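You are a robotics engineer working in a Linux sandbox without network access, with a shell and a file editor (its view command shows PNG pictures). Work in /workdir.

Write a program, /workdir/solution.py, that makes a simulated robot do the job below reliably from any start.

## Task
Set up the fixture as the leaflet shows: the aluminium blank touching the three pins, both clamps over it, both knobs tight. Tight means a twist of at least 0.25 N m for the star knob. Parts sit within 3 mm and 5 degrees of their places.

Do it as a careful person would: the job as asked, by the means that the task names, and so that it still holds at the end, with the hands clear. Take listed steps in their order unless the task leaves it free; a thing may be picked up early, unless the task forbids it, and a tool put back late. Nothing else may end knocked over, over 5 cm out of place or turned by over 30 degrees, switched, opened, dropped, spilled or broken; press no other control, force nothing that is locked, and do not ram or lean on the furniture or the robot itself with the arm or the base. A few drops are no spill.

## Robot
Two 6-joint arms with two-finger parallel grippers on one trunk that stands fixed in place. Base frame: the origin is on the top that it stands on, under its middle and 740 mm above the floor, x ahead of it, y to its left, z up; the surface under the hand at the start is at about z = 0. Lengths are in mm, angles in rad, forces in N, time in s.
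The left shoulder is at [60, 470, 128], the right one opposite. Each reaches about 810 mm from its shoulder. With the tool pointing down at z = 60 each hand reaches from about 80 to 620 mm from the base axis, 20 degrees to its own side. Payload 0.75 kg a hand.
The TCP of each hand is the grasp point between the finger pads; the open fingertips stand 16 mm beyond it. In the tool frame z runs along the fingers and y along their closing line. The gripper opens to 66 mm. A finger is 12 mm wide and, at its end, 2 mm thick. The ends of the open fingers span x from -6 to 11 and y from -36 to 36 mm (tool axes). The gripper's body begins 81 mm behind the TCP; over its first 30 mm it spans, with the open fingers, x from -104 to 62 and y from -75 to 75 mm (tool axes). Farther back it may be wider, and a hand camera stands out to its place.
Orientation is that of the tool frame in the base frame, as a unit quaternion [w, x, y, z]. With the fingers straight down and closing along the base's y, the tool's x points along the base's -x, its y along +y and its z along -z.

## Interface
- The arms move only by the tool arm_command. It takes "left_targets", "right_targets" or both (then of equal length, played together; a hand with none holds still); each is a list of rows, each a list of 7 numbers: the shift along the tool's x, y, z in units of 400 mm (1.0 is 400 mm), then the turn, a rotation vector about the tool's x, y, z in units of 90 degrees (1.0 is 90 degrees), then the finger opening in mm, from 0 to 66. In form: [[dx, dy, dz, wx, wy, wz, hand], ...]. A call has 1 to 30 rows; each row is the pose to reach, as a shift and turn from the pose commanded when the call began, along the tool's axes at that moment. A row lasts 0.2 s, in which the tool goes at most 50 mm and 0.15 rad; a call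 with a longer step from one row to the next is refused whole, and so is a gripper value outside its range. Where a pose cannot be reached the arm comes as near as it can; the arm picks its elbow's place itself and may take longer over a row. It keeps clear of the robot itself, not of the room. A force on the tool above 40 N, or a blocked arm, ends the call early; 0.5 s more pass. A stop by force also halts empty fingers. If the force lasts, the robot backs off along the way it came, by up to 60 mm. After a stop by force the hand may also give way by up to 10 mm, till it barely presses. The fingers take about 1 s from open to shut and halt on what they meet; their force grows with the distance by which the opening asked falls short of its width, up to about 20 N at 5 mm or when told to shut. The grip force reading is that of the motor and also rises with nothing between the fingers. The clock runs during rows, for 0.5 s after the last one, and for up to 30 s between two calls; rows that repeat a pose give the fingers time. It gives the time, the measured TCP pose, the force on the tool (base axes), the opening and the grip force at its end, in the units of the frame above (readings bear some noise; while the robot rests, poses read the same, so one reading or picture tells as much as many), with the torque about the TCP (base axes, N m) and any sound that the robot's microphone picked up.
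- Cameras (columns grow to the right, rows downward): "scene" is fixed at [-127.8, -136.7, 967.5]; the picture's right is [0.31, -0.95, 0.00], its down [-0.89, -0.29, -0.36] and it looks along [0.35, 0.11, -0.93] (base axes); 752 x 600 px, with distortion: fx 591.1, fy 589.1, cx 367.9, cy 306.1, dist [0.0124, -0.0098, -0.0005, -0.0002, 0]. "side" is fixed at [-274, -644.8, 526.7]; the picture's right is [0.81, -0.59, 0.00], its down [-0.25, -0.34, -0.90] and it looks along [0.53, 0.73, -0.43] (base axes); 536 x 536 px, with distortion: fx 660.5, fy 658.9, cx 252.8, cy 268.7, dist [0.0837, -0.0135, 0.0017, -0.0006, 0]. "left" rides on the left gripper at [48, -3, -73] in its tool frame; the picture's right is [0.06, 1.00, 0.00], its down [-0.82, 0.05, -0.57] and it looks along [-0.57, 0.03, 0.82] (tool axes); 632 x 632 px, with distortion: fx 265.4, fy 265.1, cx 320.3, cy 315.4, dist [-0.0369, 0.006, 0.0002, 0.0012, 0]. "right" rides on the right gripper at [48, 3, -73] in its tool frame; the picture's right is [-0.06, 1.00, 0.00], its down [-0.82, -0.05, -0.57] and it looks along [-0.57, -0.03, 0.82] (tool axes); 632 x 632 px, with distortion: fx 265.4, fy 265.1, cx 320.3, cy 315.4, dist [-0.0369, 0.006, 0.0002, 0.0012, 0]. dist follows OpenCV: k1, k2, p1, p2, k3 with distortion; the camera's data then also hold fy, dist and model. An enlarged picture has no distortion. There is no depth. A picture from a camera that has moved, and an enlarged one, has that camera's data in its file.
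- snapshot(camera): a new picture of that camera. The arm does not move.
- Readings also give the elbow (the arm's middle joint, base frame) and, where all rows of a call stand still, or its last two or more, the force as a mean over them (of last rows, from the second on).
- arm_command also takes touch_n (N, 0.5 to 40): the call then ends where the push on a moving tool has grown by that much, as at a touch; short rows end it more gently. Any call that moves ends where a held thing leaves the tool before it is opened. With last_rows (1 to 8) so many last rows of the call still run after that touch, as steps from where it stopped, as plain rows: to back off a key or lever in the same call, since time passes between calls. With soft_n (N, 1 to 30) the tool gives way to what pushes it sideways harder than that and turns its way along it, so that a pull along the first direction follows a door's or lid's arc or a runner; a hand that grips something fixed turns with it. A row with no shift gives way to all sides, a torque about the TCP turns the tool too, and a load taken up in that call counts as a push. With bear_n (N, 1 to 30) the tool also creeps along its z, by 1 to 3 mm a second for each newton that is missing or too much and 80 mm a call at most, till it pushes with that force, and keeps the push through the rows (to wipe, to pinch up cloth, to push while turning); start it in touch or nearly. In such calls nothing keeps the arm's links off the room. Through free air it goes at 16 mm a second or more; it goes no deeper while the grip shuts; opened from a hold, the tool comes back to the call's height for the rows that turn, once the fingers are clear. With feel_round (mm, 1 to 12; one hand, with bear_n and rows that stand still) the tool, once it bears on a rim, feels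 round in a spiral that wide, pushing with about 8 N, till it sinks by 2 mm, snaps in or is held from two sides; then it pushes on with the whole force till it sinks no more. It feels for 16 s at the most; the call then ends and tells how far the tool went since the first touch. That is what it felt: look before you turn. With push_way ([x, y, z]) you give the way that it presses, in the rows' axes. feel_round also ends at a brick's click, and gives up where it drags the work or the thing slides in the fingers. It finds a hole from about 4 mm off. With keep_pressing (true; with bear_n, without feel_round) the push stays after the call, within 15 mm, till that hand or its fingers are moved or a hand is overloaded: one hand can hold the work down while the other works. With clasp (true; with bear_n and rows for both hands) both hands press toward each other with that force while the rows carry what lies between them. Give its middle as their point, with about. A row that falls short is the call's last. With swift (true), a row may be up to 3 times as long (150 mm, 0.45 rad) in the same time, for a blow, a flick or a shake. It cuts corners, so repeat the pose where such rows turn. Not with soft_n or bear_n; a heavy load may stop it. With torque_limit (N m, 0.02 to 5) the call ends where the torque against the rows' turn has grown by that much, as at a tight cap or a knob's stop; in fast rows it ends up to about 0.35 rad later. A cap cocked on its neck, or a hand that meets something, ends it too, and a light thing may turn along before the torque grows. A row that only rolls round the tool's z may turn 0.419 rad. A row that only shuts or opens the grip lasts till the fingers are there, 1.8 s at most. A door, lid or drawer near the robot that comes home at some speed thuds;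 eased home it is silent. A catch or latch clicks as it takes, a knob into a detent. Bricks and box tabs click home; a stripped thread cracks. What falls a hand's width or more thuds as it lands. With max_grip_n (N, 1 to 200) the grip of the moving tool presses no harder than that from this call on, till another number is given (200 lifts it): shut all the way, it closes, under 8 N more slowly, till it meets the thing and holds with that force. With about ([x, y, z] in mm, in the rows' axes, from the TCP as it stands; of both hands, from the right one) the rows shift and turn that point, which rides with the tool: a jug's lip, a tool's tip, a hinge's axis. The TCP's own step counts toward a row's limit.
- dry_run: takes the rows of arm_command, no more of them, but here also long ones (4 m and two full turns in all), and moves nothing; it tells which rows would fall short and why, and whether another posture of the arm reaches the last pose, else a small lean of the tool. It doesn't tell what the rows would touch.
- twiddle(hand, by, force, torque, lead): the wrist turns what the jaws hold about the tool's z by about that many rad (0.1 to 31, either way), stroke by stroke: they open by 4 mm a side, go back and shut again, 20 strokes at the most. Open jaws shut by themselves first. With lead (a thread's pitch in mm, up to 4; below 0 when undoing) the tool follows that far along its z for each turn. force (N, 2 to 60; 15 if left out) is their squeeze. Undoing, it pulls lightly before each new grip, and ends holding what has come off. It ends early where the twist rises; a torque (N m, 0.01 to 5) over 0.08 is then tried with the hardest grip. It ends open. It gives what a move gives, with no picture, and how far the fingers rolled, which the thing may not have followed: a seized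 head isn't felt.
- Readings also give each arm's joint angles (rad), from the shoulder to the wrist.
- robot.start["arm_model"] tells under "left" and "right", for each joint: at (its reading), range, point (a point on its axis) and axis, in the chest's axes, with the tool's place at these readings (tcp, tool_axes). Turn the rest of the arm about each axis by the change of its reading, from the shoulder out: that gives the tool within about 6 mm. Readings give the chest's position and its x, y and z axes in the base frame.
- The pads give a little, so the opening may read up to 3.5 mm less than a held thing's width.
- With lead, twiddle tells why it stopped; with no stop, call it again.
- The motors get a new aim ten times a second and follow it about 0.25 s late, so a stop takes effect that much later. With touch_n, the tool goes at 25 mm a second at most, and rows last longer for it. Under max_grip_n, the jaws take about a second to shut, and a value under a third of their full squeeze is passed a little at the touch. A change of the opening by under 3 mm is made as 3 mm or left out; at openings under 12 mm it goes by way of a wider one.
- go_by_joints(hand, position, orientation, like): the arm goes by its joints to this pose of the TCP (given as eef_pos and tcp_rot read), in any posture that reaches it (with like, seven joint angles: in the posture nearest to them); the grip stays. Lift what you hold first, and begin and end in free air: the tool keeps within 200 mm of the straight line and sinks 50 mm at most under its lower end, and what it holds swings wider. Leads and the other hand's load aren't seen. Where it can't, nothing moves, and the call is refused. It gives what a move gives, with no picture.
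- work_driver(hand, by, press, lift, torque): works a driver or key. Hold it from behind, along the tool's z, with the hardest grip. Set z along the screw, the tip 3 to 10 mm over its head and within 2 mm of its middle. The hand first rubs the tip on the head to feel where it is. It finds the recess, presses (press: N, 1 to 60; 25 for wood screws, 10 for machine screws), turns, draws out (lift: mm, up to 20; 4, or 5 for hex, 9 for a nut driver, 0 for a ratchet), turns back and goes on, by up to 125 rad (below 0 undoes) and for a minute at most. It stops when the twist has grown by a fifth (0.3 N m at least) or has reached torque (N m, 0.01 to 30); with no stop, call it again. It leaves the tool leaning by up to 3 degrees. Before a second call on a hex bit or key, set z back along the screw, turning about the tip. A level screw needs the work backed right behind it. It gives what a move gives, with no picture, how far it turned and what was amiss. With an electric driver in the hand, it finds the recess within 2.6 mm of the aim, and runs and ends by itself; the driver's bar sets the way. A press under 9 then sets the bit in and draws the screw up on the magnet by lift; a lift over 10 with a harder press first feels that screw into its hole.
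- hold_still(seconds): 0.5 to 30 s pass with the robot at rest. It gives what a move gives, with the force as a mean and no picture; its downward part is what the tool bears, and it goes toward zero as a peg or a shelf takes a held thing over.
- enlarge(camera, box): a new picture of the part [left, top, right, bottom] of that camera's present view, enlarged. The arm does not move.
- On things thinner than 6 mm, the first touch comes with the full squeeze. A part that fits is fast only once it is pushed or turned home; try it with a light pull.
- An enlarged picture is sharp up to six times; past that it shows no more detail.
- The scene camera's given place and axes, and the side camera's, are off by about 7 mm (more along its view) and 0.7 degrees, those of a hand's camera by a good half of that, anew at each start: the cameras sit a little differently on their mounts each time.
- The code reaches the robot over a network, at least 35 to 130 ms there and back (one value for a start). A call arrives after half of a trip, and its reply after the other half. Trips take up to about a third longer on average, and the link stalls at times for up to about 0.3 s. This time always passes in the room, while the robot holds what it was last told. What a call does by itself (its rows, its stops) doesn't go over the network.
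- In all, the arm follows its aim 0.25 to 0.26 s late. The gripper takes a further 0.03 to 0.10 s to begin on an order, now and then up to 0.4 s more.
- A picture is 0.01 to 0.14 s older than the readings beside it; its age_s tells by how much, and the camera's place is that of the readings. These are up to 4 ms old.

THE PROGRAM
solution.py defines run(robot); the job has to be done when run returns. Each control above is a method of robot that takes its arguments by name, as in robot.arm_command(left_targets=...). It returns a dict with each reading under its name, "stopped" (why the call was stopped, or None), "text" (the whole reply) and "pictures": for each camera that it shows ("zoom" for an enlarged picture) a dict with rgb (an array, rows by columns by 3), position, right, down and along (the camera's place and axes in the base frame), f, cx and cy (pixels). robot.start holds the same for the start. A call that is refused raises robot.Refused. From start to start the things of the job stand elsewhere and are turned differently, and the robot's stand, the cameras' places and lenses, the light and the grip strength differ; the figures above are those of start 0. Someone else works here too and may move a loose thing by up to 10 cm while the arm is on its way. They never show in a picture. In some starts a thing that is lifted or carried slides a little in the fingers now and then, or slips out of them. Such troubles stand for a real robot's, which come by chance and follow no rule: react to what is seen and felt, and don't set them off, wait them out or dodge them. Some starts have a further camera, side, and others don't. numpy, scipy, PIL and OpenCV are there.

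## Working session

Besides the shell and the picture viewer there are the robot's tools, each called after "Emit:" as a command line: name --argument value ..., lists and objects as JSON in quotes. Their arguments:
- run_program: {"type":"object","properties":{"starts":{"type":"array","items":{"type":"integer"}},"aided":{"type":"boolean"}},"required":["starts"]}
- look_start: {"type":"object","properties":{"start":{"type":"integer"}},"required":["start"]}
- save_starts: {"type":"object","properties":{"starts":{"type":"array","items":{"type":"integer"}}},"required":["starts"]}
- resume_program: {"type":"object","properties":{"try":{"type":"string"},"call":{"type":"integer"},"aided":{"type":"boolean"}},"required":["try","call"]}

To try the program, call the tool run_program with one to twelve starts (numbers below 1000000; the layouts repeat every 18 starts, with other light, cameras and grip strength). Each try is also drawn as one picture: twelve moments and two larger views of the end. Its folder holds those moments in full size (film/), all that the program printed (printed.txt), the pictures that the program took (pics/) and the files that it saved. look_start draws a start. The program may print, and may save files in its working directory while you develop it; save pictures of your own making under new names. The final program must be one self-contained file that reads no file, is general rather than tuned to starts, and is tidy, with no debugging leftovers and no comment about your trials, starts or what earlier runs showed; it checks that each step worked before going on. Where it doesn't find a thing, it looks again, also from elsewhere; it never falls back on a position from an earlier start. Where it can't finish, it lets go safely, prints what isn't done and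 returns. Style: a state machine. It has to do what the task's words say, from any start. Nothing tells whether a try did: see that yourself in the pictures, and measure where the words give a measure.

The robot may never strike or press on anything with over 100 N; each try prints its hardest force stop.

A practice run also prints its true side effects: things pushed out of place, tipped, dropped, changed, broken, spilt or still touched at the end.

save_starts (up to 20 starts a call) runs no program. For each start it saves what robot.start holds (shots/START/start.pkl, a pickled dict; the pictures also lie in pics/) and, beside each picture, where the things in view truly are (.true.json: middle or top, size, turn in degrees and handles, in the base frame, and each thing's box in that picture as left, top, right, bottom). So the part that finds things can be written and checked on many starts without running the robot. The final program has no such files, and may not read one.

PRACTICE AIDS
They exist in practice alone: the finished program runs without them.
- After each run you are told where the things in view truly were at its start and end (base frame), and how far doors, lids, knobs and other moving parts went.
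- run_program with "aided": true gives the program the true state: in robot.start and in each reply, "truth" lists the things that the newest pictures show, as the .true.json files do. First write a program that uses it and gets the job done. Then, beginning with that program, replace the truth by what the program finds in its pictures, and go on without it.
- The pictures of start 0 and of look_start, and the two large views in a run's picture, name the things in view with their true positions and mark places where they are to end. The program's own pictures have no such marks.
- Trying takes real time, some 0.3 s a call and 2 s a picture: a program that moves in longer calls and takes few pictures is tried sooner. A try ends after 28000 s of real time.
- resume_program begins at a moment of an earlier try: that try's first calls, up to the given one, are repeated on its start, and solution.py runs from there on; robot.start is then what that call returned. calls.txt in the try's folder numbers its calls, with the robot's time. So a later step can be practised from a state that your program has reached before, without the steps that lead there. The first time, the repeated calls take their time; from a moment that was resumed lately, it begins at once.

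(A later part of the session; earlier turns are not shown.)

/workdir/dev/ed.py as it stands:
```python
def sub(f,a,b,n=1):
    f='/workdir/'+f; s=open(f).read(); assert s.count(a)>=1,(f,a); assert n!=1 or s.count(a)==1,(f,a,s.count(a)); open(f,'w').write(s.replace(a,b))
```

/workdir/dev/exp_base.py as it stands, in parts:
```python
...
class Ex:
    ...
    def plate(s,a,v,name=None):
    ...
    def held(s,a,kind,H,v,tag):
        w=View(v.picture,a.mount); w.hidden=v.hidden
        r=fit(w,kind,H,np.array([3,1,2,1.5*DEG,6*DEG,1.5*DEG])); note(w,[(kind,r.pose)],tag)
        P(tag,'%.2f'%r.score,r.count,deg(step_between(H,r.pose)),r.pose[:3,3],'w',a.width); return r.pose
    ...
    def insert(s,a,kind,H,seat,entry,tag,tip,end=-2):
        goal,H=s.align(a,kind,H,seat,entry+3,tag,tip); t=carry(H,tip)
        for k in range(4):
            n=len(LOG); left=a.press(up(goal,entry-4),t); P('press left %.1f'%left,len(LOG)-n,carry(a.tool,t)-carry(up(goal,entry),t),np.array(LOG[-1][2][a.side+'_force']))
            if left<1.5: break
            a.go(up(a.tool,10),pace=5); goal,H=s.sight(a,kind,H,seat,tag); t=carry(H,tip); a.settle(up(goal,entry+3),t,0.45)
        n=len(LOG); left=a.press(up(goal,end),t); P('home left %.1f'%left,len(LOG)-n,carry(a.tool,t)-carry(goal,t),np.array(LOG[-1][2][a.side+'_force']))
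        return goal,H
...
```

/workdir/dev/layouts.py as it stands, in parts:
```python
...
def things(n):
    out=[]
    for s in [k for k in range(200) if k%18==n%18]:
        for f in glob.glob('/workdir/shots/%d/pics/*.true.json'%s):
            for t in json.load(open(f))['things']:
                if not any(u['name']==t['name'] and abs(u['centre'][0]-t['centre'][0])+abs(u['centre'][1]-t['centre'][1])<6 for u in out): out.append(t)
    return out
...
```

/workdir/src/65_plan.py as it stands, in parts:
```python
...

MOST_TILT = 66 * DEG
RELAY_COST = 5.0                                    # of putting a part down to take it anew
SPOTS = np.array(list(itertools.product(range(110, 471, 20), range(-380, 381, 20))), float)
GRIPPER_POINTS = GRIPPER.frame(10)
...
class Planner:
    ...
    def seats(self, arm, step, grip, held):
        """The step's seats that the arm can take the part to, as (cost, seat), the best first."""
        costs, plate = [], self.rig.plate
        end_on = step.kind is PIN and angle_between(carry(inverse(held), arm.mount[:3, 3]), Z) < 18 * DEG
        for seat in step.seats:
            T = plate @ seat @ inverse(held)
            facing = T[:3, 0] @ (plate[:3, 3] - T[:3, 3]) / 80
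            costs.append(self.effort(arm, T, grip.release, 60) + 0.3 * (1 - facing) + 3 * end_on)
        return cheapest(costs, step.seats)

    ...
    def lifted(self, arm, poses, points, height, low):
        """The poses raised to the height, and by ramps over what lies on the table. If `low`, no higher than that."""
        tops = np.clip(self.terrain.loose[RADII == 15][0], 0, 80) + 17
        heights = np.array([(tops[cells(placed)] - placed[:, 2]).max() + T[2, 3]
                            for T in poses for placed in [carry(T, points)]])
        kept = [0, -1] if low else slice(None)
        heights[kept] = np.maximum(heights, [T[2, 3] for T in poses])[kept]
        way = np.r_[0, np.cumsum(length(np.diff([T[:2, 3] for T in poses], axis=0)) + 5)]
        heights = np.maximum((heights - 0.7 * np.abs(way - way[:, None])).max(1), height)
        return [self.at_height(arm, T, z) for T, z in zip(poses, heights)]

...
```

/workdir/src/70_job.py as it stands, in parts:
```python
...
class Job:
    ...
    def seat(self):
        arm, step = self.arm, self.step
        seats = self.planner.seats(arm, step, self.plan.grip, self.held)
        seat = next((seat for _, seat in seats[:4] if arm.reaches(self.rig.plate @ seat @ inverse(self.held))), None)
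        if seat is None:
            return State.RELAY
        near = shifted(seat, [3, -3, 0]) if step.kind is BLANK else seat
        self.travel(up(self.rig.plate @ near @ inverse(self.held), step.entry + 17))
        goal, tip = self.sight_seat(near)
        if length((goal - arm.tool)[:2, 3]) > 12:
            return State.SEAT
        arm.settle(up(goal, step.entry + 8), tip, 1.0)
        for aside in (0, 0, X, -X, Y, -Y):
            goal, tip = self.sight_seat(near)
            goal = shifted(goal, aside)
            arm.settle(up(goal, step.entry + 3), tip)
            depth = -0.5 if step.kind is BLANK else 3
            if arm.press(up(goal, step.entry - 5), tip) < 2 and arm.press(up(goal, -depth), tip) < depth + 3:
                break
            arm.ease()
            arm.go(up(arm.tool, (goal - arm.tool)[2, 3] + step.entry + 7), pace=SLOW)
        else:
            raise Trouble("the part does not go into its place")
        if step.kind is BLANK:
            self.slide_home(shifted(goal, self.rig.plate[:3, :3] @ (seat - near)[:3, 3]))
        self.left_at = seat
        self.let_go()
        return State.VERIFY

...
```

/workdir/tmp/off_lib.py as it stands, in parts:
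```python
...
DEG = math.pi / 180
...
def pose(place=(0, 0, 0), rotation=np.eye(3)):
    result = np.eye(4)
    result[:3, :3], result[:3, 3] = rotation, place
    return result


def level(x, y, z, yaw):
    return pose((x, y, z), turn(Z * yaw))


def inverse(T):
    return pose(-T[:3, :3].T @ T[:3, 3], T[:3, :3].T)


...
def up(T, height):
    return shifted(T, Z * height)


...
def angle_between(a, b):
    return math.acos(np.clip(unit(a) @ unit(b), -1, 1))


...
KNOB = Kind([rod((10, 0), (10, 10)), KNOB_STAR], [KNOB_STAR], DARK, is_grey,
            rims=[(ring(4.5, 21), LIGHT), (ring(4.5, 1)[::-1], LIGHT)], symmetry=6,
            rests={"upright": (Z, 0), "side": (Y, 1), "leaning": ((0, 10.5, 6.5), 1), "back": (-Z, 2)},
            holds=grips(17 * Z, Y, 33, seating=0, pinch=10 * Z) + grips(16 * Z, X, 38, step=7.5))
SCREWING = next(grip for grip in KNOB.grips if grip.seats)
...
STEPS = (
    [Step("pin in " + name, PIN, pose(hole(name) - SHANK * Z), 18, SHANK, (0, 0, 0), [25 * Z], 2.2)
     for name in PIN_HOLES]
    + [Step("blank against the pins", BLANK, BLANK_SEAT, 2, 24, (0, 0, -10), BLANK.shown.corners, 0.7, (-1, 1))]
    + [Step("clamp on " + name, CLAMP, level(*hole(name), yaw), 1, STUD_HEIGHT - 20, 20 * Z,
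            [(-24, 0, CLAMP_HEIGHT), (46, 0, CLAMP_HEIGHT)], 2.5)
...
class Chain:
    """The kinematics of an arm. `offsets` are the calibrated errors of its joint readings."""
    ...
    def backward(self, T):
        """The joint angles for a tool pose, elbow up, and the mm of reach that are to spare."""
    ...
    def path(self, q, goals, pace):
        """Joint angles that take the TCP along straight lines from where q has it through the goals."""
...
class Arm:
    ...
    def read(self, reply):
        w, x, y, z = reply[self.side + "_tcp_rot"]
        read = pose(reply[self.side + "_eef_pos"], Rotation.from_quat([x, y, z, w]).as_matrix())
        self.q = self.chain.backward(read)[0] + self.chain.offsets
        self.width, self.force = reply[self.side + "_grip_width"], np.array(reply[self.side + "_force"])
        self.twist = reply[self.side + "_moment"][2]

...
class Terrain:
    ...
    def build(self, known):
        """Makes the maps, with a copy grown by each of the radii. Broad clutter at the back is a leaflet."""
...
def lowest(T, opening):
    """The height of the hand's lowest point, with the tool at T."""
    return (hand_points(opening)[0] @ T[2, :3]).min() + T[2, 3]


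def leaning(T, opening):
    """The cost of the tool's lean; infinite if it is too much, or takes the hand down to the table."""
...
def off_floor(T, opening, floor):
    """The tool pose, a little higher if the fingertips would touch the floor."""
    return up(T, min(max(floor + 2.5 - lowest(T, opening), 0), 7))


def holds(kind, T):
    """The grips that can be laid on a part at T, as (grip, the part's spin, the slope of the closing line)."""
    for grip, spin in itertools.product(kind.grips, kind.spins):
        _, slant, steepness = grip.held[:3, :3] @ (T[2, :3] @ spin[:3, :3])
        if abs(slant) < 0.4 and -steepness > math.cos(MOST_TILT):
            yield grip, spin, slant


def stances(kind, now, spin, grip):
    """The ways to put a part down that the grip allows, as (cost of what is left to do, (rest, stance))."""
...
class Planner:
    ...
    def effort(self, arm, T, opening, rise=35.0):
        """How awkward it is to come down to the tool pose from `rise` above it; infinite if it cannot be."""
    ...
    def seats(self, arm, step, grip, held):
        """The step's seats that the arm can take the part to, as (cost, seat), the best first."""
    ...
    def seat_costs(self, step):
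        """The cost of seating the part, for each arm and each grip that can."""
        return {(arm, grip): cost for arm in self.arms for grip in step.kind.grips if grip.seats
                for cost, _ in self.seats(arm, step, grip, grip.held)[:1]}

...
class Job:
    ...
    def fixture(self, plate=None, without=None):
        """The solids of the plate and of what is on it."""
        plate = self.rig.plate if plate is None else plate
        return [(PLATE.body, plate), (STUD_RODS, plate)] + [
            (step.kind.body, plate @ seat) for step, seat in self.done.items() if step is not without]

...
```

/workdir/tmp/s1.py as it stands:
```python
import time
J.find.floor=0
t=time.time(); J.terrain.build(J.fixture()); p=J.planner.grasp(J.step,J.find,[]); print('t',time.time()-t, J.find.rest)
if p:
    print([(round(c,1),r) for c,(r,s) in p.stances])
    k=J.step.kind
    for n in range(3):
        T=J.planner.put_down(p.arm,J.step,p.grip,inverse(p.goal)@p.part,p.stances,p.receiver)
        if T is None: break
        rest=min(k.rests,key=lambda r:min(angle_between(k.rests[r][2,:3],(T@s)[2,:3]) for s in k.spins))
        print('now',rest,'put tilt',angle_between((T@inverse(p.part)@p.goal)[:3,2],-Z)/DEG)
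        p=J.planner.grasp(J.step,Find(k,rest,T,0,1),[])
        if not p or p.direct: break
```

View /workdir/tmp/g.png

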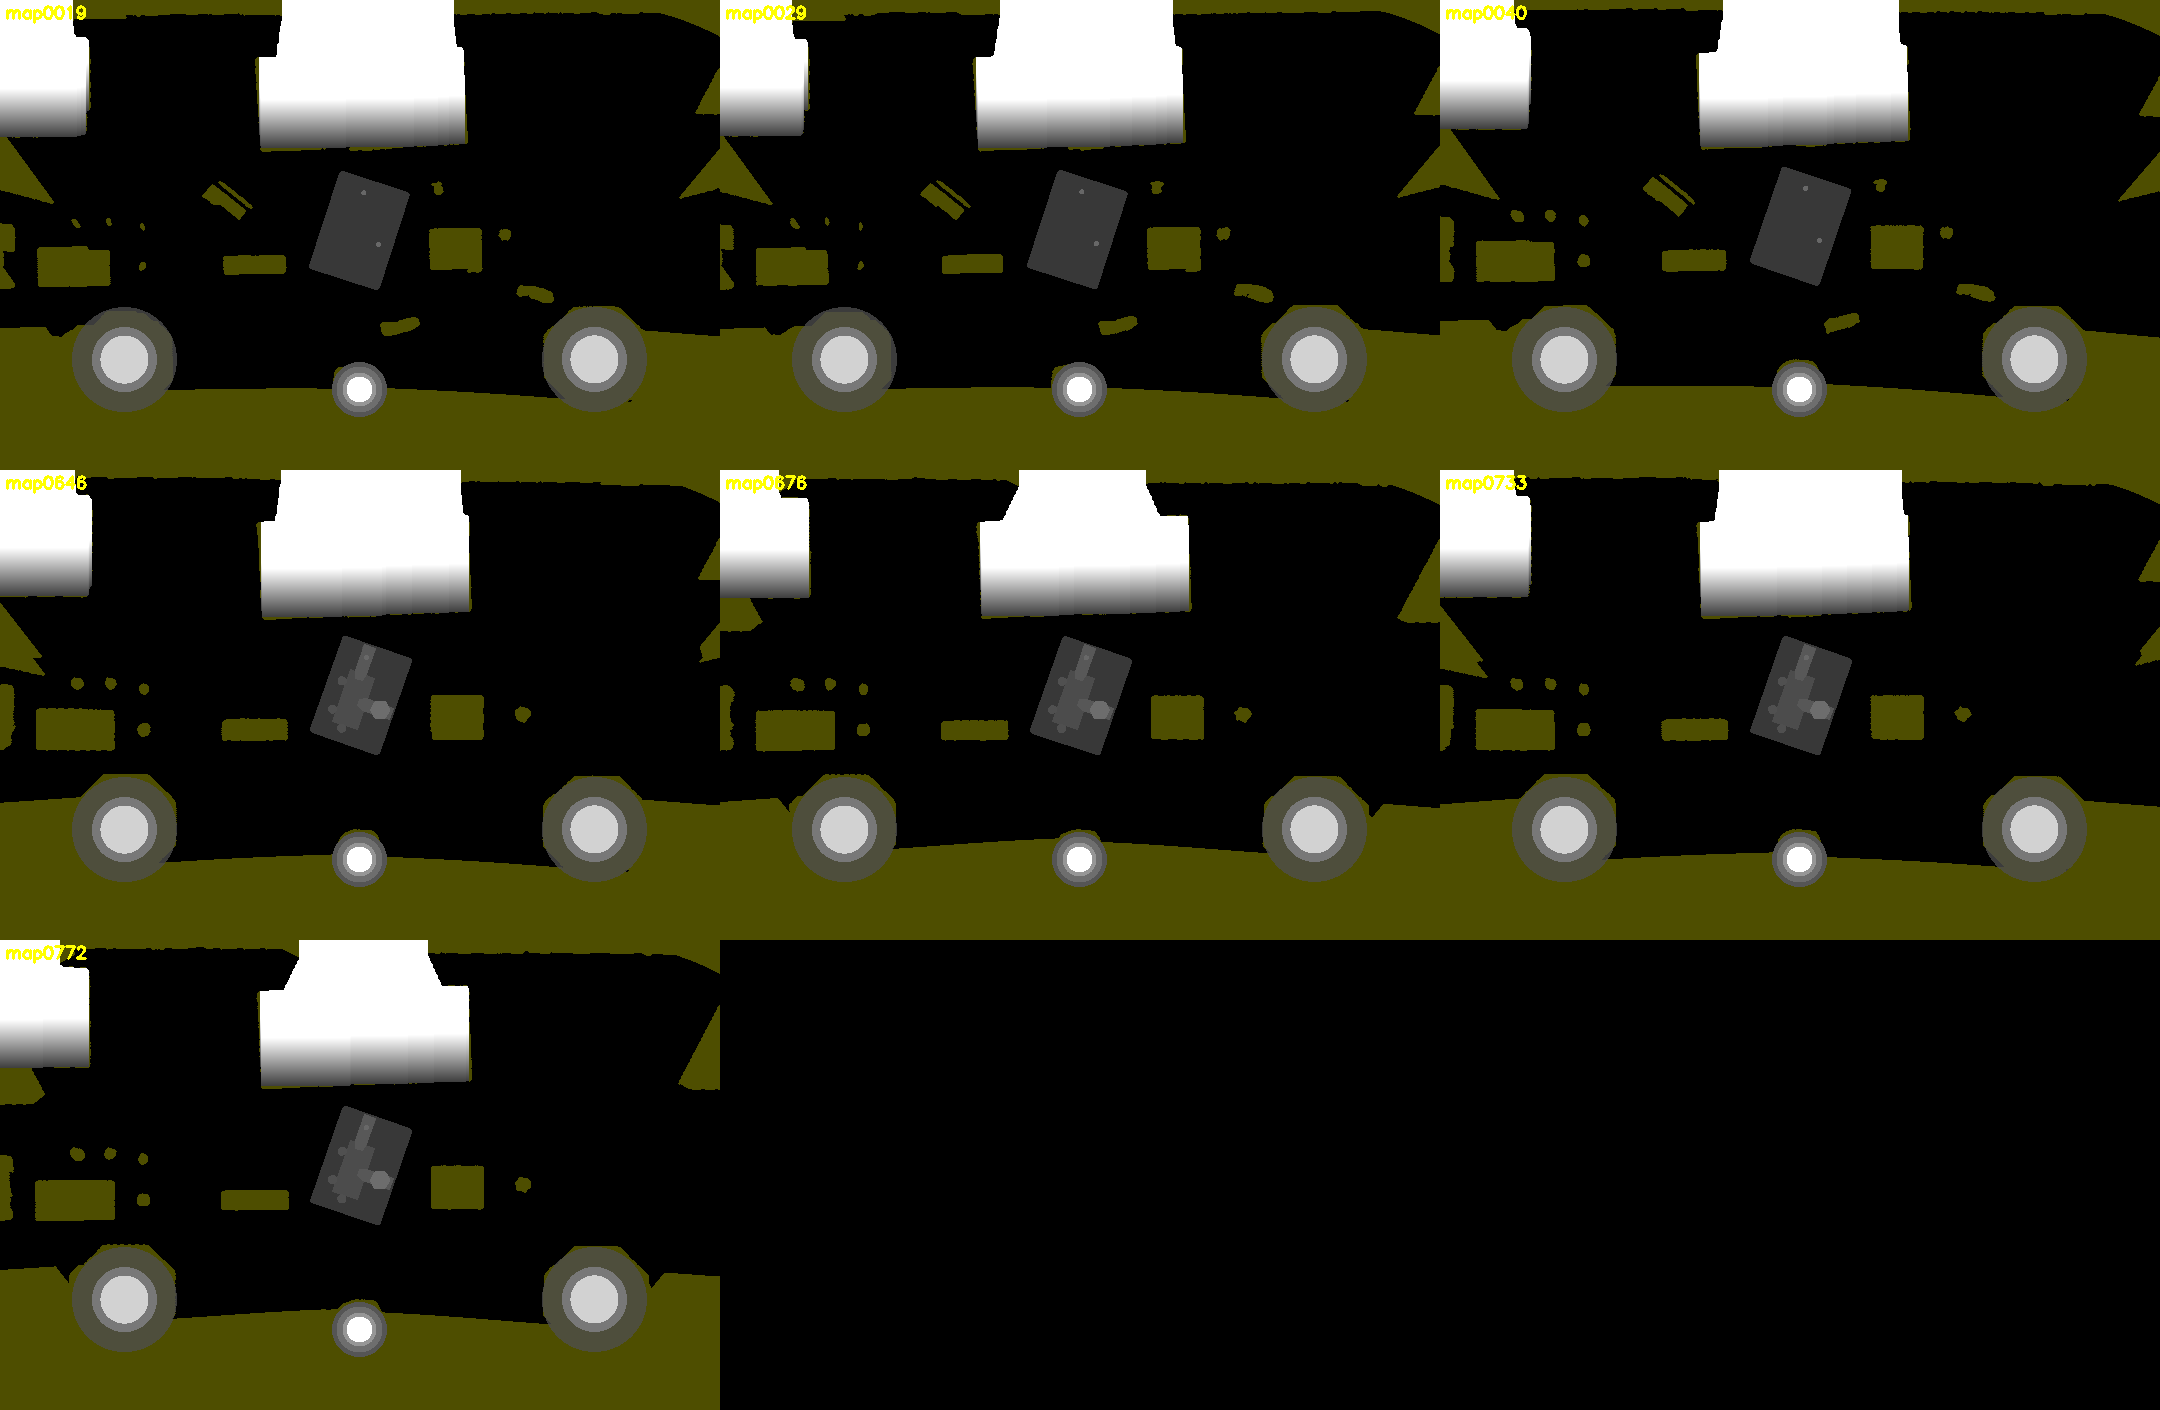

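```bash
cd /workdir && cat > tmp/s2.py <<'E'
J.find.floor=0; J.terrain.build(J.fixture()); f=J.find
print(J.planner.seat_costs(J.step).values())
for grip,spin,slant in holds(KNOB,f.pose):
    c=[(round(c,1),r) for c,(r,s) in stances(KNOB,f.rest,spin,grip) if r!=f.rest]
    T=off_floor(f.pose@spin@inverse(grip.held),grip.opening,0)
    if c: print(grip.width,'tilt %.0f'%(angle_between(T[:3,2],-Z)/DEG),'xz %.2f'%T[2,0],'low %.1f'%lowest(T,grip.opening),c,leaning(T,grip.opening),[J.planner.effort(a,T,grip.opening) for a in J.arms])
g=SCREWING; print([gr.seats for gr in KNOB.grips].count(True),g.held)
for a in J.arms:
    T=J.rig.plate@J.step.seats[0]@inverse(g.held); print(a.chain.backward(up(T,60)),a.chain.backward(up(T,0)))
E
python3 dev/offline.py 021_start4 684 grasp tmp/s2.py | cut -c1-200 | tail -22
```

```text
38 tilt 44 xz -0.70 low 2.5 [(17.7, 'side')] 2.606805685543502 [inf, np.float64(3.135389442031006)]
38 tilt 45 xz -0.70 low 2.5 [(17.7, 'side')] 2.680148398234212 [inf, np.float64(3.366434178775921)]
38 tilt 46 xz -0.71 low 2.5 [(17.7, 'side')] 2.774328915515484 [inf, np.float64(15.723523714302907)]
38 tilt 46 xz -0.72 low 2.5 [(17.7, 'side')] 2.794969329350591 [inf, np.float64(16.713197209657746)]
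38 tilt 53 xz -0.80 low 2.5 [(16.9, 'side')] 3.699648870799815 [inf, np.float64(29.53914997174347)]
38 tilt 52 xz -0.79 low 2.5 [(16.9, 'side')] 3.590024137262623 [inf, inf]
38 tilt 52 xz -0.78 low 2.5 [(16.9, 'side')] 3.566118289877054 [inf, np.float64(4.119022946759367)]
38 tilt 52 xz -0.79 low 2.5 [(16.9, 'side')] 3.6516485073399516 [inf, np.float64(4.425184409029264)]
38 tilt 53 xz -0.80 low 2.5 [(16.9, 'side')] 3.761547079262186 [inf, inf]
38 tilt 53 xz -0.80 low 2.5 [(16.9, 'side')] 3.7856424876044352 [inf, np.float64(18.02634355538087)]
38 tilt 60 xz -0.87 low -2.4 [(16.2, 'side')] inf [inf, inf]
38 tilt 59 xz -0.86 low -1.1 [(16.2, 'side')] inf [inf, inf]
38 tilt 59 xz -0.86 low -0.8 [(16.2, 'side')] inf [inf, inf]
38 tilt 60 xz -0.86 low -1.8 [(16.2, 'side')] inf [inf, inf]
38 tilt 61 xz -0.87 low -3.0 [(16.2, 'side')] inf [inf, inf]
38 tilt 61 xz -0.87 low -3.3 [(16.2, 'side')] inf [inf, inf]
2 [[-1.  0.  0.  0.]
 [ 0.  1.  0.  0.]
 [ 0.  0. -1. 27.]
 [ 0.  0.  0.  1.]]
(array([ 0.97,  1.01,  0.25,  0.05,  1.92, -0.69]), np.float64(-24.71444085168264)) (array([ 0.97,  1.1 ,  0.25,  0.05,  1.83, -0.69]), np.float64(-6.98095670762234))
(array([ 0.95,  1.  ,  0.23, -0.03,  1.94,  1.24]), np.float64(-3.338948534147903)) (array([ 0.95,  0.9 ,  0.63, -0.03,  1.64,  1.24]), np.float64(15.032562874522796))
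```

```bash
cd /workdir && cat > tmp/t9.py <<'E'
exec(open('dev/dbg.py').read())
sys.path.insert(0,'dev'); from layouts import things
for n in range(18):
    row=[]
    for m in (n,n+108,n+126):
        st=pickle.load(open('shots/%d/start.pkl'%m,'rb')); ch=[Chain(st,s) for s in ('left','right')]
        p=[t for t in things(n) if t['name']=='fixture plate'][0]; Pl=level(*p['centre'][:2],16,p.get('turn',p.get('yaw',0))*DEG) if 0 else None
        yaw=[v for k,v in p.items() if 'turn' in k or 'yaw' in k][0]; Pl=level(*p['centre'][:2],16,yaw*DEG)
        out=[]
        for s in STEPS:
            g=[g for g in s.kind.grips if g.seats and abs(g.held[2,2])>0.999][0]
            T=Pl@s.seats[0]@inverse(g.held)
            out.append(max(c.backward(up(T,s.entry+17))[1] for c in ch))
        row.append(np.round(out).astype(int))
    print(n,row[0],np.round(np.ptp(row,axis=0)).max(),ch[0].shoulder)
E
python3 tmp/t9.py
```

```text
0 [193 143 201 147 122  84 112  71] 0 [ 60.1 470.  128. ]
1 [144  94 183 128 143  81 143  89] 1 [ 59.91 469.92 128.2 ]
2 [115  76 110  67  33  47  21  56] 0 [ 59.81 470.22 127.9 ]
3 [150 183 110 137  93 166  80 167] 1 [ 59.71 470.12 128.1 ]
4 [108  64 109  60  79  18  87  12] 0 [ 59.81 470.22 128.1 ]
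5 [ 92 105 102 123 153 134 159 133] 1 [ 60.  470.  128.1]
6 [118  70 158 106 125  61 126  68] 0 [ 60.01 469.92 128.1 ]
7 [ 30  71  27  72  89 111  93 116] 1 [ 59.91 469.92 127.8 ]
8 [106 129  68  85  74 103  80 103] 1 [ 60.1 470.1 128. ]
9 [168 165 139 131  96 119 103 114] 1 [ 60.  469.9 128.1]
10 [131  96 123  84  47  50  35  59] 1 [ 59.91 470.12 127.9 ]
11 [118  70 158 106 125  61 127  68] 1 [ 60.  470.1 128. ]
12 [154 100 168 110  91  95  82 102] 1 [ 59.71 469.92 128.2 ]
13 [ 52 101  76  91  99 141 101 147] 1 [ 59.71 469.92 127.9 ]
14 [185 128 211 148 141  95 135 102] 1 [ 59.71 470.22 127.9 ]
15 [117  69 157 106 125  61 126  68] 1 [ 59.91 470.02 127.9 ]
16 [155 110 195 146 166  81 168  68] 0 [ 59.9 469.9 127.9]
17 [ 52 101  76  92 100 142 101 147] 1 [ 60.  469.9 128. ]
```

```bash
cd /workdir && python3 - <<'E'
import sys; sys.path.insert(0,'dev')
from ed import sub
sub('src/65_plan.py',"self.effort(arm, T, grip.release, 60)","self.effort(arm, T, grip.release, step.entry + HOVER)")
sub('src/65_plan.py',"MOST_TILT = 66 * DEG\n","MOST_TILT = 66 * DEG\nHOVER = 17.0                                        # how high a load is carried over what is under it\n")
sub('src/65_plan.py',"[0], 0, 80) + 17","[0], 0, 80) + HOVER")
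sub('src/70_job.py',"step.entry + 17))","step.entry + HOVER))")
E
python3 dev/offline.py 021_start4 684 grasp tmp/s1.py | cut -c1-160; dev/build.sh dev/trace.py; python3 -c "import solution"
```

```text
t 2.3623225688934326 back
[(18.7, 'side'), (31.9, 'back')]
now side put tilt 52.50000000017794
now upright put tilt 52.50000000008794
[686]  put down (array([ 390. , -356. ,   16.9]), array([0., 1., 0.]))
[686]  plan right relay w 38 o 60 c 0 tilt 36 at [ 297.5  -328.73   17.87] q [0.33 0.35 2.   0.3  1.4  0.37] effort 1.9
[687]  put down (array([ 390. , -356. ,   16.9]), array([0., 1., 0.]))
[689]  put down (array([ 350., -300.,    0.]), array([0., 0., 1.]))
[689]  plan right relay w 38 o 60 c 0 tilt 37 at [ 390.   -330.74   22.4 ] q [ 0.69  0.47  1.78 -0.54  1.4  -0.69] effort 2.0
[690]  put down (array([ 350., -300.,    0.]), array([0., 0., 1.]))
[691]  plan right direct w 33 o 55 c 0 tilt 0 at [ 350. -300.   27.] q [ 0.55  0.15  2.1  -0.03  0.92  1.56] effort 0.1
```

Emit:
run_program --starts '[18,19,20,40,25,26,27,28,29,32,33,35]'

```text
start 18: the simulator could not run this start; take another

start 19: the program ran to its end; ended at 1061 s after 604 calls; force stops 0; side effects: none; picture: runs/022_start19/film.png
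truly, at the start (base frame, mm): fixture plate middle [238.0, 50.0, 32.0], turned -90.0 degrees; locating pin middle [121.0, 142.0, 19.0], turned -77.0 degrees; locating pin middle [383.0, 184.0, 19.0], turned 31.0 degrees; locating pin middle [254.0, 272.0, 19.0], turned 102.0 degrees; aluminium blank middle [358.0, 336.0, 10.0], turned 129.0 degrees; strap clamp middle [361.0, -160.0, 7.0], turned 88.0 degrees; strap clamp middle [84.0, 44.0, 7.0], turned 134.0 degrees; star knob middle [414.0, -56.0, 11.0], turned -101.0 degrees; star knob middle [328.0, -104.0, 11.0], turned 167.0 degrees; clamp rest middle [225.0, -145.0, 14.0], turned -90.0 degrees; brass thumb nut middle [278.0, 480.0, 8.0], turned -90.0 degrees; fixture leaflet middle [561.0, 124.0, 133.0], turned -86.0 degrees; brass thumb nut middle [288.0, 545.0, 8.0], turned -90.0 degrees; pin rack middle [198.0, 260.0, 9.0], turned -90.0 degrees; flanged bush middle [198.0, 480.0, 11.0], turned -90.0 degrees; steel roller middle [218.0, 561.0, 20.0], turned -90.0 degrees
truly, at the end (base frame, mm): fixture plate middle [238.0, 50.0, 32.0], turned -90.0 degrees; locating pin middle [253.0, 125.0, 22.0], turned 11.0 degrees; locating pin middle [283.0, 95.0, 22.0], turned 131.0 degrees; locating pin middle [283.0, 35.0, 22.0], turned 70.0 degrees; aluminium blank middle [249.0, 63.0, 26.0], turned -90.0 degrees; strap clamp middle [204.0, 66.0, 32.0], turned -89.0 degrees; strap clamp middle [253.0, -13.0, 32.0], turned 0.0 degrees; star knob middle [253.0, -25.0, 59.0], turned 49.0 degrees; star knob middle [193.0, 65.0, 59.0], turned -84.0 degrees; brass thumb nut middle [278.0, 480.0, 8.0], turned -90.0 degrees; flanged bush middle [198.0, 480.0, 11.0], turned -90.0 degrees; brass thumb nut middle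 [288.0, 545.0, 8.0], turned -90.0 degrees; steel roller middle [218.0, 561.0, 20.0], turned -90.0 degrees; steel roller middle [178.0, 561.0, 20.0], turned -90.0 degrees; steel roller middle [218.0, 597.0, 20.0], turned -90.0 degrees; brass thumb nut middle [288.0, 610.0, 8.0], turned -90.0 degrees

start 20: the program ran to its end; ended at 1177 s after 681 calls; force stops 0; side effects: none; picture: runs/022_start20/film.png
truly, at the start (base frame, mm): fixture plate middle [370.0, -39.0, 32.0], turned 104.0 degrees; locating pin middle [172.0, 156.0, 19.0], turned 101.0 degrees; locating pin middle [132.0, 25.0, 19.0], turned -175.0 degrees; locating pin middle [118.0, 244.0, 19.0], turned 41.0 degrees; aluminium blank middle [341.0, 185.0, 10.0], turned 76.0 degrees; strap clamp middle [122.0, -92.0, 7.0], turned -177.0 degrees; strap clamp middle [87.0, -173.0, 7.0], turned 68.0 degrees; star knob middle [221.0, -49.0, 11.0], turned -100.0 degrees; star knob middle [405.0, -383.0, 11.0], turned 38.0 degrees; pin rack middle [248.0, 160.0, 9.0], turned -90.0 degrees; clamp rest middle [275.0, -245.0, 14.0], turned -90.0 degrees; fixture leaflet middle [601.0, 30.0, 133.0], turned -96.0 degrees; brass thumb nut middle [328.0, 380.0, 8.0], turned -90.0 degrees; flanged bush middle [248.0, 380.0, 11.0], turned -90.0 degrees; brass thumb nut middle [338.0, 445.0, 8.0], turned -90.0 degrees
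truly, at the end (base frame, mm): fixture plate middle [370.0, -39.0, 32.0], turned 104.0 degrees; locating pin middle [374.0, -116.0, 22.0], turned -19.0 degrees; locating pin middle [337.0, -94.0, 22.0], turned 94.0 degrees; locating pin middle [322.0, -35.0, 22.0], turned -58.0 degrees; aluminium blank middle [362.0, -55.0, 26.0], turned 104.0 degrees; strap clamp middle [406.0, -46.0, 32.0], turned 104.0 degrees; strap clamp middle [340.0, 19.0, 32.0], turned -166.0 degrees; star knob middle [417.0, -43.0, 59.0], turned 94.0 degrees; star knob middle [337.0, 30.0, 59.0], turned 115.0 degrees; steel roller middle [268.0, 461.0, 20.0], turned -90.0 degrees; steel roller middle [268.0, 497.0, 20.0], turned -90.0 degrees; steel roller middle [228.0, 461.0, 20.0], turned -90.0 degrees; steel roller middle [228.0, 497.0, 20.0], turned -90.0 degrees; steel roller middle [268.0, 533.0, 20.0], turned -90.0 degrees; steel roller middle [228.0, 533.0, 20.0], turned -90.0 degrees; brass thumb nut middle [338.0, 445.0, 8.0], turned -90.0 degrees

start 40: the program ran to its end; ended at 1061 s after 608 calls; force stops 0; side effects: none; picture: runs/022_start40/film.png
truly, at the start (base frame, mm): fixture plate middle [317.0, -2.0, 32.0], turned -19.0 degrees; locating pin middle [148.0, 183.0, 19.0], turned 11.0 degrees; locating pin middle [150.0, -9.0, 19.0], turned -97.0 degrees; locating pin middle [134.0, 108.0, 19.0], turned -15.0 degrees; aluminium blank middle [368.0, 261.0, 10.0], turned -130.0 degrees; strap clamp middle [123.0, -86.0, 7.0], turned -162.0 degrees; strap clamp middle [185.0, -353.0, 7.0], turned 164.0 degrees; star knob middle [302.0, -292.0, 11.0], turned 158.0 degrees; star knob middle [394.0, -162.0, 11.0], turned -80.0 degrees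; pin rack middle [248.0, 210.0, 9.0], turned -90.0 degrees; clamp rest middle [275.0, -195.0, 14.0], turned -90.0 degrees; fixture leaflet middle [571.0, -7.0, 133.0], turned -87.0 degrees; brass thumb nut middle [328.0, 430.0, 8.0], turned -90.0 degrees; flanged bush middle [248.0, 430.0, 11.0], turned -90.0 degrees
truly, at the end (base frame, mm): fixture plate middle [317.0, -2.0, 32.0], turned -19.0 degrees; locating pin middle [250.0, 36.0, 22.0], turned -143.0 degrees; locating pin middle [289.0, 55.0, 22.0], turned -142.0 degrees; locating pin middle [346.0, 36.0, 22.0], turned 15.0 degrees; aluminium blank middle [308.0, 13.0, 26.0], turned 161.0 degrees; strap clamp middle [382.0, -9.0, 32.0], turned 71.0 degrees; strap clamp middle [292.0, -29.0, 32.0], turned -19.0 degrees; star knob middle [393.0, -12.0, 59.0], turned -68.0 degrees; star knob middle [288.0, -40.0, 59.0], turned 2.0 degrees; steel roller middle [268.0, 511.0, 20.0], turned -90.0 degrees; steel roller middle [228.0, 511.0, 20.0], turned -90.0 degrees; steel roller middle [268.0, 547.0, 20.0], turned -90.0 degrees; flanged bush middle [248.0, 430.0, 11.0], turned -90.0 degrees; steel roller middle [228.0, 547.0, 20.0], turned -90.0 degrees; brass thumb nut middle [338.0, 495.0, 8.0], turned -90.0 degrees; brass thumb nut middle [328.0, 430.0, 8.0], turned -90.0 degrees

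start 25: the program ran to its end; ended at 1285 s after 731 calls; force stops 0; side effects: none; picture: runs/022_start25/film.png
truly, at the start (base frame, mm): fixture plate middle [363.0, 76.0, 32.0], turned 170.0 degrees; locating pin middle [190.0, 315.0, 19.0], turned -108.0 degrees; locating pin middle [433.0, 224.0, 19.0], turned -82.0 degrees; locating pin middle [421.0, 274.0, 19.0], turned 108.0 degrees; aluminium blank middle [338.0, 290.0, 10.0], turned -63.0 degrees; strap clamp middle [135.0, 129.0, 7.0], turned 174.0 degrees; strap clamp middle [346.0, -176.0, 12.0], turned -89.0 degrees; star knob middle [323.0, -211.0, 11.0], turned -179.0 degrees; star knob middle [369.0, -267.0, 11.0], turned -158.0 degrees; pin rack middle [248.0, 260.0, 9.0], turned -90.0 degrees; clamp rest middle [362.0, -109.0, 14.0], turned -75.0 degrees; flanged bush middle [248.0, 480.0, 11.0], turned -90.0 degrees; brass thumb nut middle [328.0, 480.0, 8.0], turned -90.0 degrees; fixture leaflet middle [623.0, -2.0, 133.0], turned -92.0 degrees; brass thumb nut middle [338.0, 545.0, 8.0], turned -90.0 degrees; steel roller middle [268.0, 561.0, 20.0], turned -90.0 degrees
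truly, at the end (base frame, mm): fixture plate middle [363.0, 76.0, 32.0], turned 170.0 degrees; locating pin middle [434.0, 48.0, 22.0], turned -102.0 degrees; locating pin middle [399.0, 23.0, 22.0], turned -81.0 degrees; locating pin middle [340.0, 34.0, 22.0], turned 1.0 degrees; aluminium blank middle [374.0, 63.0, 26.0], turned -10.0 degrees; strap clamp middle [385.0, 106.0, 32.0], turned 169.0 degrees; strap clamp middle [298.0, 73.0, 32.0], turned -101.0 degrees; star knob middle [287.0, 75.0, 59.0], turned 19.0 degrees; star knob middle [386.0, 118.0, 59.0], turned -79.0 degrees; flanged bush middle [248.0, 480.0, 11.0], turned -90.0 degrees; brass thumb nut middle [328.0, 480.0, 8.0], turned -90.0 degrees; steel roller middle [268.0, 561.0, 20.0], turned -90.0 degrees; steel roller middle [228.0, 561.0, 20.0], turned -90.0 degrees; brass thumb nut middle [338.0, 545.0, 8.0], turned -90.0 degrees; steel roller middle [268.0, 597.0, 20.0], turned -90.0 degrees; steel roller middle [228.0, 597.0, 20.0], turned -90.0 degrees

start 26: the program ran to its end; ended at 1073 s after 628 calls; force stops 0; side effects: none; picture: runs/022_start26/film.png
truly, at the start (base frame, mm): fixture plate middle [270.0, -11.0, 32.0], turned 175.0 degrees; locating pin middle [206.0, 341.0, 19.0], turned 174.0 degrees; locating pin middle [151.0, 254.0, 19.0], turned -67.0 degrees; locating pin middle [471.0, -28.0, 19.0], turned -86.0 degrees; aluminium blank middle [348.0, 218.0, 10.0], turned -55.0 degrees; strap clamp middle [513.0, -264.0, 7.0], turned -54.0 degrees; strap clamp middle [399.0, -211.0, 7.0], turned -21.0 degrees; star knob middle [343.0, -374.0, 11.0], turned 0.0 degrees; star knob middle [125.0, -139.0, 11.0], turned 93.0 degrees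; clamp rest middle [275.0, -195.0, 14.0], turned -90.0 degrees; pin rack middle [248.0, 210.0, 9.0], turned -90.0 degrees; fixture leaflet middle [599.0, 89.0, 133.0], turned -88.0 degrees; brass thumb nut middle [328.0, 430.0, 8.0], turned -90.0 degrees; flanged bush middle [248.0, 430.0, 11.0], turned -90.0 degrees; brass thumb nut middle [338.0, 495.0, 8.0], turned -90.0 degrees; steel roller middle [268.0, 511.0, 20.0], turned -90.0 degrees
truly, at the end (base frame, mm): fixture plate middle [270.0, -11.0, 32.0], turned 175.0 degrees; locating pin middle [344.0, -32.0, 22.0], turned -54.0 degrees; locating pin middle [311.0, -60.0, 22.0], turned 52.0 degrees; locating pin middle [251.0, -55.0, 22.0], turned 29.0 degrees; aluminium blank middle [282.0, -23.0, 26.0], turned -5.0 degrees; strap clamp middle [205.0, -20.0, 32.0], turned -94.0 degrees; strap clamp middle [288.0, 21.0, 32.0], turned 175.0 degrees; star knob middle [289.0, 33.0, 59.0], turned 4.0 degrees; star knob middle [194.0, -20.0, 59.0], turned 147.0 degrees; steel roller middle [268.0, 511.0, 20.0], turned -90.0 degrees; steel roller middle [228.0, 511.0, 20.0], turned -90.0 degrees; steel roller middle [268.0, 547.0, 20.0], turned -90.0 degrees; flanged bush middle [248.0, 430.0, 11.0], turned -90.0 degrees; steel roller middle [228.0, 547.0, 20.0], turned -90.0 degrees; brass thumb nut middle [338.0, 495.0, 8.0], turned -90.0 degrees; brass thumb nut middle [328.0, 430.0, 8.0], turned -90.0 degrees

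start 27: the program ran to its end; ended at 987 s after 560 calls; force stops 0; side effects: none; picture: runs/022_start27/film.png
truly, at the start (base frame, mm): fixture plate middle [193.0, 29.0, 32.0], turned 12.0 degrees; locating pin middle [146.0, 157.0, 19.0], turned -146.0 degrees; locating pin middle [202.0, 347.0, 19.0], turned 149.0 degrees; locating pin middle [344.0, -89.0, 19.0], turned 160.0 degrees; aluminium blank middle [355.0, 206.0, 10.0], turned 93.0 degrees; strap clamp middle [391.0, -289.0, 7.0], turned 4.0 degrees; strap clamp middle [268.0, -315.0, 7.0], turned -130.0 degrees; star knob middle [139.0, -224.0, 11.0], turned 111.0 degrees; star knob middle [307.0, -213.0, 11.0], turned -174.0 degrees; pin rack middle [198.0, 210.0, 9.0], turned -90.0 degrees; fixture leaflet middle [561.0, 90.0, 133.0], turned -94.0 degrees; brass thumb nut middle [278.0, 430.0, 8.0], turned -90.0 degrees; flanged bush middle [198.0, 430.0, 11.0], turned -90.0 degrees; brass thumb nut middle [288.0, 495.0, 8.0], turned -90.0 degrees; clamp rest middle [225.0, -195.0, 14.0], turned -90.0 degrees; steel roller middle [218.0, 511.0, 20.0], turned -90.0 degrees
truly, at the end (base frame, mm): fixture plate middle [193.0, 29.0, 32.0], turned 12.0 degrees; locating pin middle [116.0, 28.0, 22.0], turned -113.0 degrees; locating pin middle [198.0, 76.0, 22.0], turned -135.0 degrees; locating pin middle [140.0, 64.0, 22.0], turned -90.0 degrees; aluminium blank middle [178.0, 37.0, 26.0], turned -168.0 degrees; strap clamp middle [185.0, -7.0, 32.0], turned 11.0 degrees; strap clamp middle [252.0, 57.0, 32.0], turned 102.0 degrees; star knob middle [263.0, 59.0, 59.0], turned 161.0 degrees; star knob middle [187.0, -18.0, 59.0], turned 60.0 degrees; steel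 roller middle [218.0, 511.0, 20.0], turned -90.0 degrees; brass thumb nut middle [288.0, 495.0, 8.0], turned -90.0 degrees; brass thumb nut middle [278.0, 430.0, 8.0], turned -90.0 degrees; steel roller middle [218.0, 547.0, 20.0], turned -90.0 degrees; steel roller middle [178.0, 511.0, 20.0], turned -90.0 degrees; flanged bush middle [198.0, 430.0, 11.0], turned -90.0 degrees; brass thumb nut middle [288.0, 560.0, 8.0], turned -90.0 degrees

start 28: the program ran to its end; ended at 1169 s after 647 calls; force stops 0; side effects: none; picture: runs/022_start28/film.png
truly, at the start (base frame, mm): fixture plate middle [351.0, -47.0, 32.0], turned 109.0 degrees; locating pin middle [213.0, -75.0, 19.0], turned 23.0 degrees; locating pin middle [183.0, 20.0, 19.0], turned 68.0 degrees; locating pin middle [329.0, 205.0, 19.0], turned 4.0 degrees; aluminium blank middle [404.0, 213.0, 10.0], turned 101.0 degrees; strap clamp middle [148.0, -237.0, 7.0], turned 117.0 degrees; strap clamp middle [427.0, -238.0, 7.0], turned 177.0 degrees; star knob middle [181.0, -327.0, 11.0], turned 52.0 degrees; star knob middle [147.0, -114.0, 11.0], turned -84.0 degrees; clamp rest middle [275.0, -245.0, 14.0], turned -90.0 degrees; pin rack middle [248.0, 160.0, 9.0], turned -90.0 degrees; fixture leaflet middle [583.0, -147.0, 133.0], turned -90.0 degrees; brass thumb nut middle [328.0, 380.0, 8.0], turned -90.0 degrees; flanged bush middle [248.0, 380.0, 11.0], turned -90.0 degrees; brass thumb nut middle [338.0, 445.0, 8.0], turned -90.0 degrees; steel roller middle [228.0, 461.0, 20.0], turned -90.0 degrees
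truly, at the end (base frame, mm): fixture plate middle [351.0, -47.0, 32.0], turned 109.0 degrees; locating pin middle [361.0, -123.0, 22.0], turned -78.0 degrees; locating pin middle [323.0, -104.0, 22.0], turned -16.0 degrees; locating pin middle [303.0, -47.0, 22.0], turned -127.0 degrees; aluminium blank middle [344.0, -63.0, 26.0], turned 109.0 degrees; strap clamp middle [316.0, 8.0, 32.0], turned -161.0 degrees; strap clamp middle [388.0, -51.0, 32.0], turned 109.0 degrees; star knob middle [398.0, -47.0, 59.0], turned -49.0 degrees; star knob middle [313.0, 19.0, 59.0], turned -129.0 degrees; steel roller middle [268.0, 461.0, 20.0], turned -90.0 degrees; steel roller middle [268.0, 497.0, 20.0], turned -90.0 degrees; steel roller middle [228.0, 461.0, 20.0], turned -90.0 degrees; steel roller middle [228.0, 497.0, 20.0], turned -90.0 degrees; steel roller middle [268.0, 533.0, 20.0], turned -90.0 degrees; steel roller middle [228.0, 533.0, 20.0], turned -90.0 degrees; steel roller middle [268.0, 569.0, 20.0], turned -90.0 degrees

start 29: the program ran to its end; ended at 1049 s after 613 calls; force stops 0; side effects: none; picture: runs/022_start29/film.png
truly, at the start (base frame, mm): fixture plate middle [288.0, 50.0, 32.0], turned -90.0 degrees; locating pin middle [378.0, 221.0, 19.0], turned 102.0 degrees; locating pin middle [320.0, 190.0, 19.0], turned -100.0 degrees; locating pin middle [161.0, 93.0, 19.0], turned -1.0 degrees; aluminium blank middle [416.0, 343.0, 10.0], turned -131.0 degrees; strap clamp middle [445.0, 66.0, 7.0], turned -178.0 degrees; strap clamp middle [297.0, -346.0, 7.0], turned -146.0 degrees; star knob middle [382.0, -188.0, 11.0], turned -15.0 degrees; star knob middle [449.0, -12.0, 11.0], turned -42.0 degrees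; clamp rest middle [275.0, -145.0, 14.0], turned -90.0 degrees; pin rack middle [248.0, 260.0, 9.0], turned -90.0 degrees; fixture leaflet middle [628.0, 25.0, 133.0], turned -90.0 degrees; flanged bush middle [248.0, 480.0, 11.0], turned -90.0 degrees; brass thumb nut middle [328.0, 480.0, 8.0], turned -90.0 degrees
truly, at the end (base frame, mm): fixture plate middle [288.0, 50.0, 32.0], turned -90.0 degrees; locating pin middle [333.0, 95.0, 22.0], turned -154.0 degrees; locating pin middle [303.0, 125.0, 22.0], turned 11.0 degrees; locating pin middle [333.0, 35.0, 22.0], turned 92.0 degrees; aluminium blank middle [299.0, 64.0, 26.0], turned -90.0 degrees; strap clamp middle [254.0, 65.0, 32.0], turned -90.0 degrees; strap clamp middle [303.0, -13.0, 32.0], turned -1.0 degrees; star knob middle [303.0, -25.0, 59.0], turned -62.0 degrees; star knob middle [243.0, 65.0, 59.0], turned -123.0 degrees; flanged bush middle [248.0, 480.0, 11.0], turned -90.0 degrees; steel roller middle [268.0, 561.0, 20.0], turned -90.0 degrees; brass thumb nut middle [328.0, 480.0, 8.0], turned -90.0 degrees; steel roller middle [228.0, 561.0, 20.0], turned -90.0 degrees; brass thumb nut middle [338.0, 545.0, 8.0], turned -90.0 degrees; steel roller middle [268.0, 597.0, 20.0], turned -90.0 degrees; steel roller middle [268.0, 633.0, 20.0], turned -90.0 degrees

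start 32: the simulator could not run this start; take another

start 33: the program ran to its end; ended at 928 s after 554 calls; force stops 0; side effects: none; picture: runs/022_start33/film.png
truly, at the start (base frame, mm): fixture plate middle [288.0, 50.0, 32.0], turned -90.0 degrees; locating pin middle [433.0, 195.0, 19.0], turned -91.0 degrees; locating pin middle [144.0, 231.0, 19.0], turned -130.0 degrees; locating pin middle [206.0, 378.0, 19.0], turned 34.0 degrees; aluminium blank middle [348.0, 296.0, 10.0], turned 107.0 degrees; strap clamp middle [432.0, 68.0, 7.0], turned 141.0 degrees; strap clamp middle [315.0, -246.0, 7.0], turned -34.0 degrees; star knob middle [443.0, -31.0, 11.0], turned -58.0 degrees; star knob middle [167.0, -149.0, 11.0], turned -165.0 degrees; pin rack middle [248.0, 260.0, 9.0], turned -90.0 degrees; clamp rest middle [275.0, -145.0, 14.0], turned -90.0 degrees; brass thumb nut middle [328.0, 480.0, 8.0], turned -90.0 degrees; flanged bush middle [248.0, 480.0, 11.0], turned -90.0 degrees; fixture leaflet middle [609.0, 10.0, 133.0], turned -92.0 degrees; brass thumb nut middle [338.0, 545.0, 8.0], turned -90.0 degrees; steel roller middle [268.0, 561.0, 20.0], turned -90.0 degrees
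truly, at the end (base frame, mm): fixture plate middle [288.0, 50.0, 32.0], turned -90.0 degrees; locating pin middle [333.0, 95.0, 22.0], turned 0.0 degrees; locating pin middle [303.0, 125.0, 22.0], turned -27.0 degrees; locating pin middle [333.0, 35.0, 22.0], turned -112.0 degrees; aluminium blank middle [299.0, 63.0, 26.0], turned -90.0 degrees; strap clamp middle [254.0, 64.0, 32.0], turned -91.0 degrees; strap clamp middle [303.0, -13.0, 32.0], turned 0.0 degrees; star knob middle [243.0, 65.0, 59.0], turned -38.0 degrees; star knob middle [303.0, -25.0, 59.0], turned 118.0 degrees; flanged bush middle [248.0, 480.0, 11.0], turned -90.0 degrees; brass thumb nut middle [328.0, 480.0, 8.0], turned -90.0 degrees; steel roller middle [268.0, 561.0, 20.0], turned -90.0 degrees; steel roller middle [228.0, 561.0, 20.0], turned -90.0 degrees; brass thumb nut middle [338.0, 545.0, 8.0], turned -90.0 degrees; steel roller middle [268.0, 597.0, 20.0], turned -90.0 degrees; steel roller middle [228.0, 597.0, 20.0], turned -90.0 degrees

start 35: the program ran to its end; ended at 1008 s after 572 calls; force stops 0; side effects: none; picture: runs/022_start35/film.png
truly, at the start (base frame, mm): fixture plate middle [288.0, -50.0, 32.0], turned -90.0 degrees; locating pin middle [162.0, 184.0, 19.0], turned -141.0 degrees; locating pin middle [116.0, -58.0, 19.0], turned 75.0 degrees; locating pin middle [451.0, -89.0, 19.0], turned -87.0 degrees; aluminium blank middle [367.0, 172.0, 10.0], turned 118.0 degrees; strap clamp middle [146.0, -129.0, 7.0], turned 107.0 degrees; strap clamp middle [400.0, -295.0, 7.0], turned 82.0 degrees; star knob middle [361.0, -200.0, 11.0], turned -55.0 degrees; star knob middle [58.0, -281.0, 11.0], turned -156.0 degrees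; brass thumb nut middle [338.0, 445.0, 8.0], turned -90.0 degrees; brass thumb nut middle [338.0, 510.0, 8.0], turned -90.0 degrees; steel roller middle [268.0, 461.0, 20.0], turned -90.0 degrees; steel roller middle [268.0, 497.0, 20.0], turned -90.0 degrees; brass thumb nut middle [328.0, 380.0, 8.0], turned -90.0 degrees; steel roller middle [268.0, 533.0, 20.0], turned -90.0 degrees; clamp rest middle [275.0, -245.0, 14.0], turned -90.0 degrees
truly, at the end (base frame, mm): fixture plate middle [288.0, -50.0, 32.0], turned -90.0 degrees; locating pin middle [303.0, 25.0, 22.0], turned -34.0 degrees; locating pin middle [333.0, -65.0, 22.0], turned -6.0 degrees; locating pin middle [333.0, -5.0, 22.0], turned 169.0 degrees; aluminium blank middle [300.0, -36.0, 26.0], turned -90.0 degrees; strap clamp middle [304.0, -113.0, 32.0], turned 0.0 degrees; strap clamp middle [254.0, -34.0, 32.0], turned -90.0 degrees; star knob middle [243.0, -35.0, 59.0], turned 45.0 degrees; star knob middle [303.0, -125.0, 59.0], turned 23.0 degrees; steel roller middle [268.0, 461.0, 20.0], turned -90.0 degrees; steel roller middle [268.0, 497.0, 20.0], turned -90.0 degrees; steel roller middle [228.0, 461.0, 20.0], turned -90.0 degrees; steel roller middle [228.0, 497.0, 20.0], turned -90.0 degrees; steel roller middle [268.0, 533.0, 20.0], turned -90.0 degrees; steel roller middle [228.0, 533.0, 20.0], turned -90.0 degrees; brass thumb nut middle [338.0, 445.0, 8.0], turned -90.0 degrees
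```

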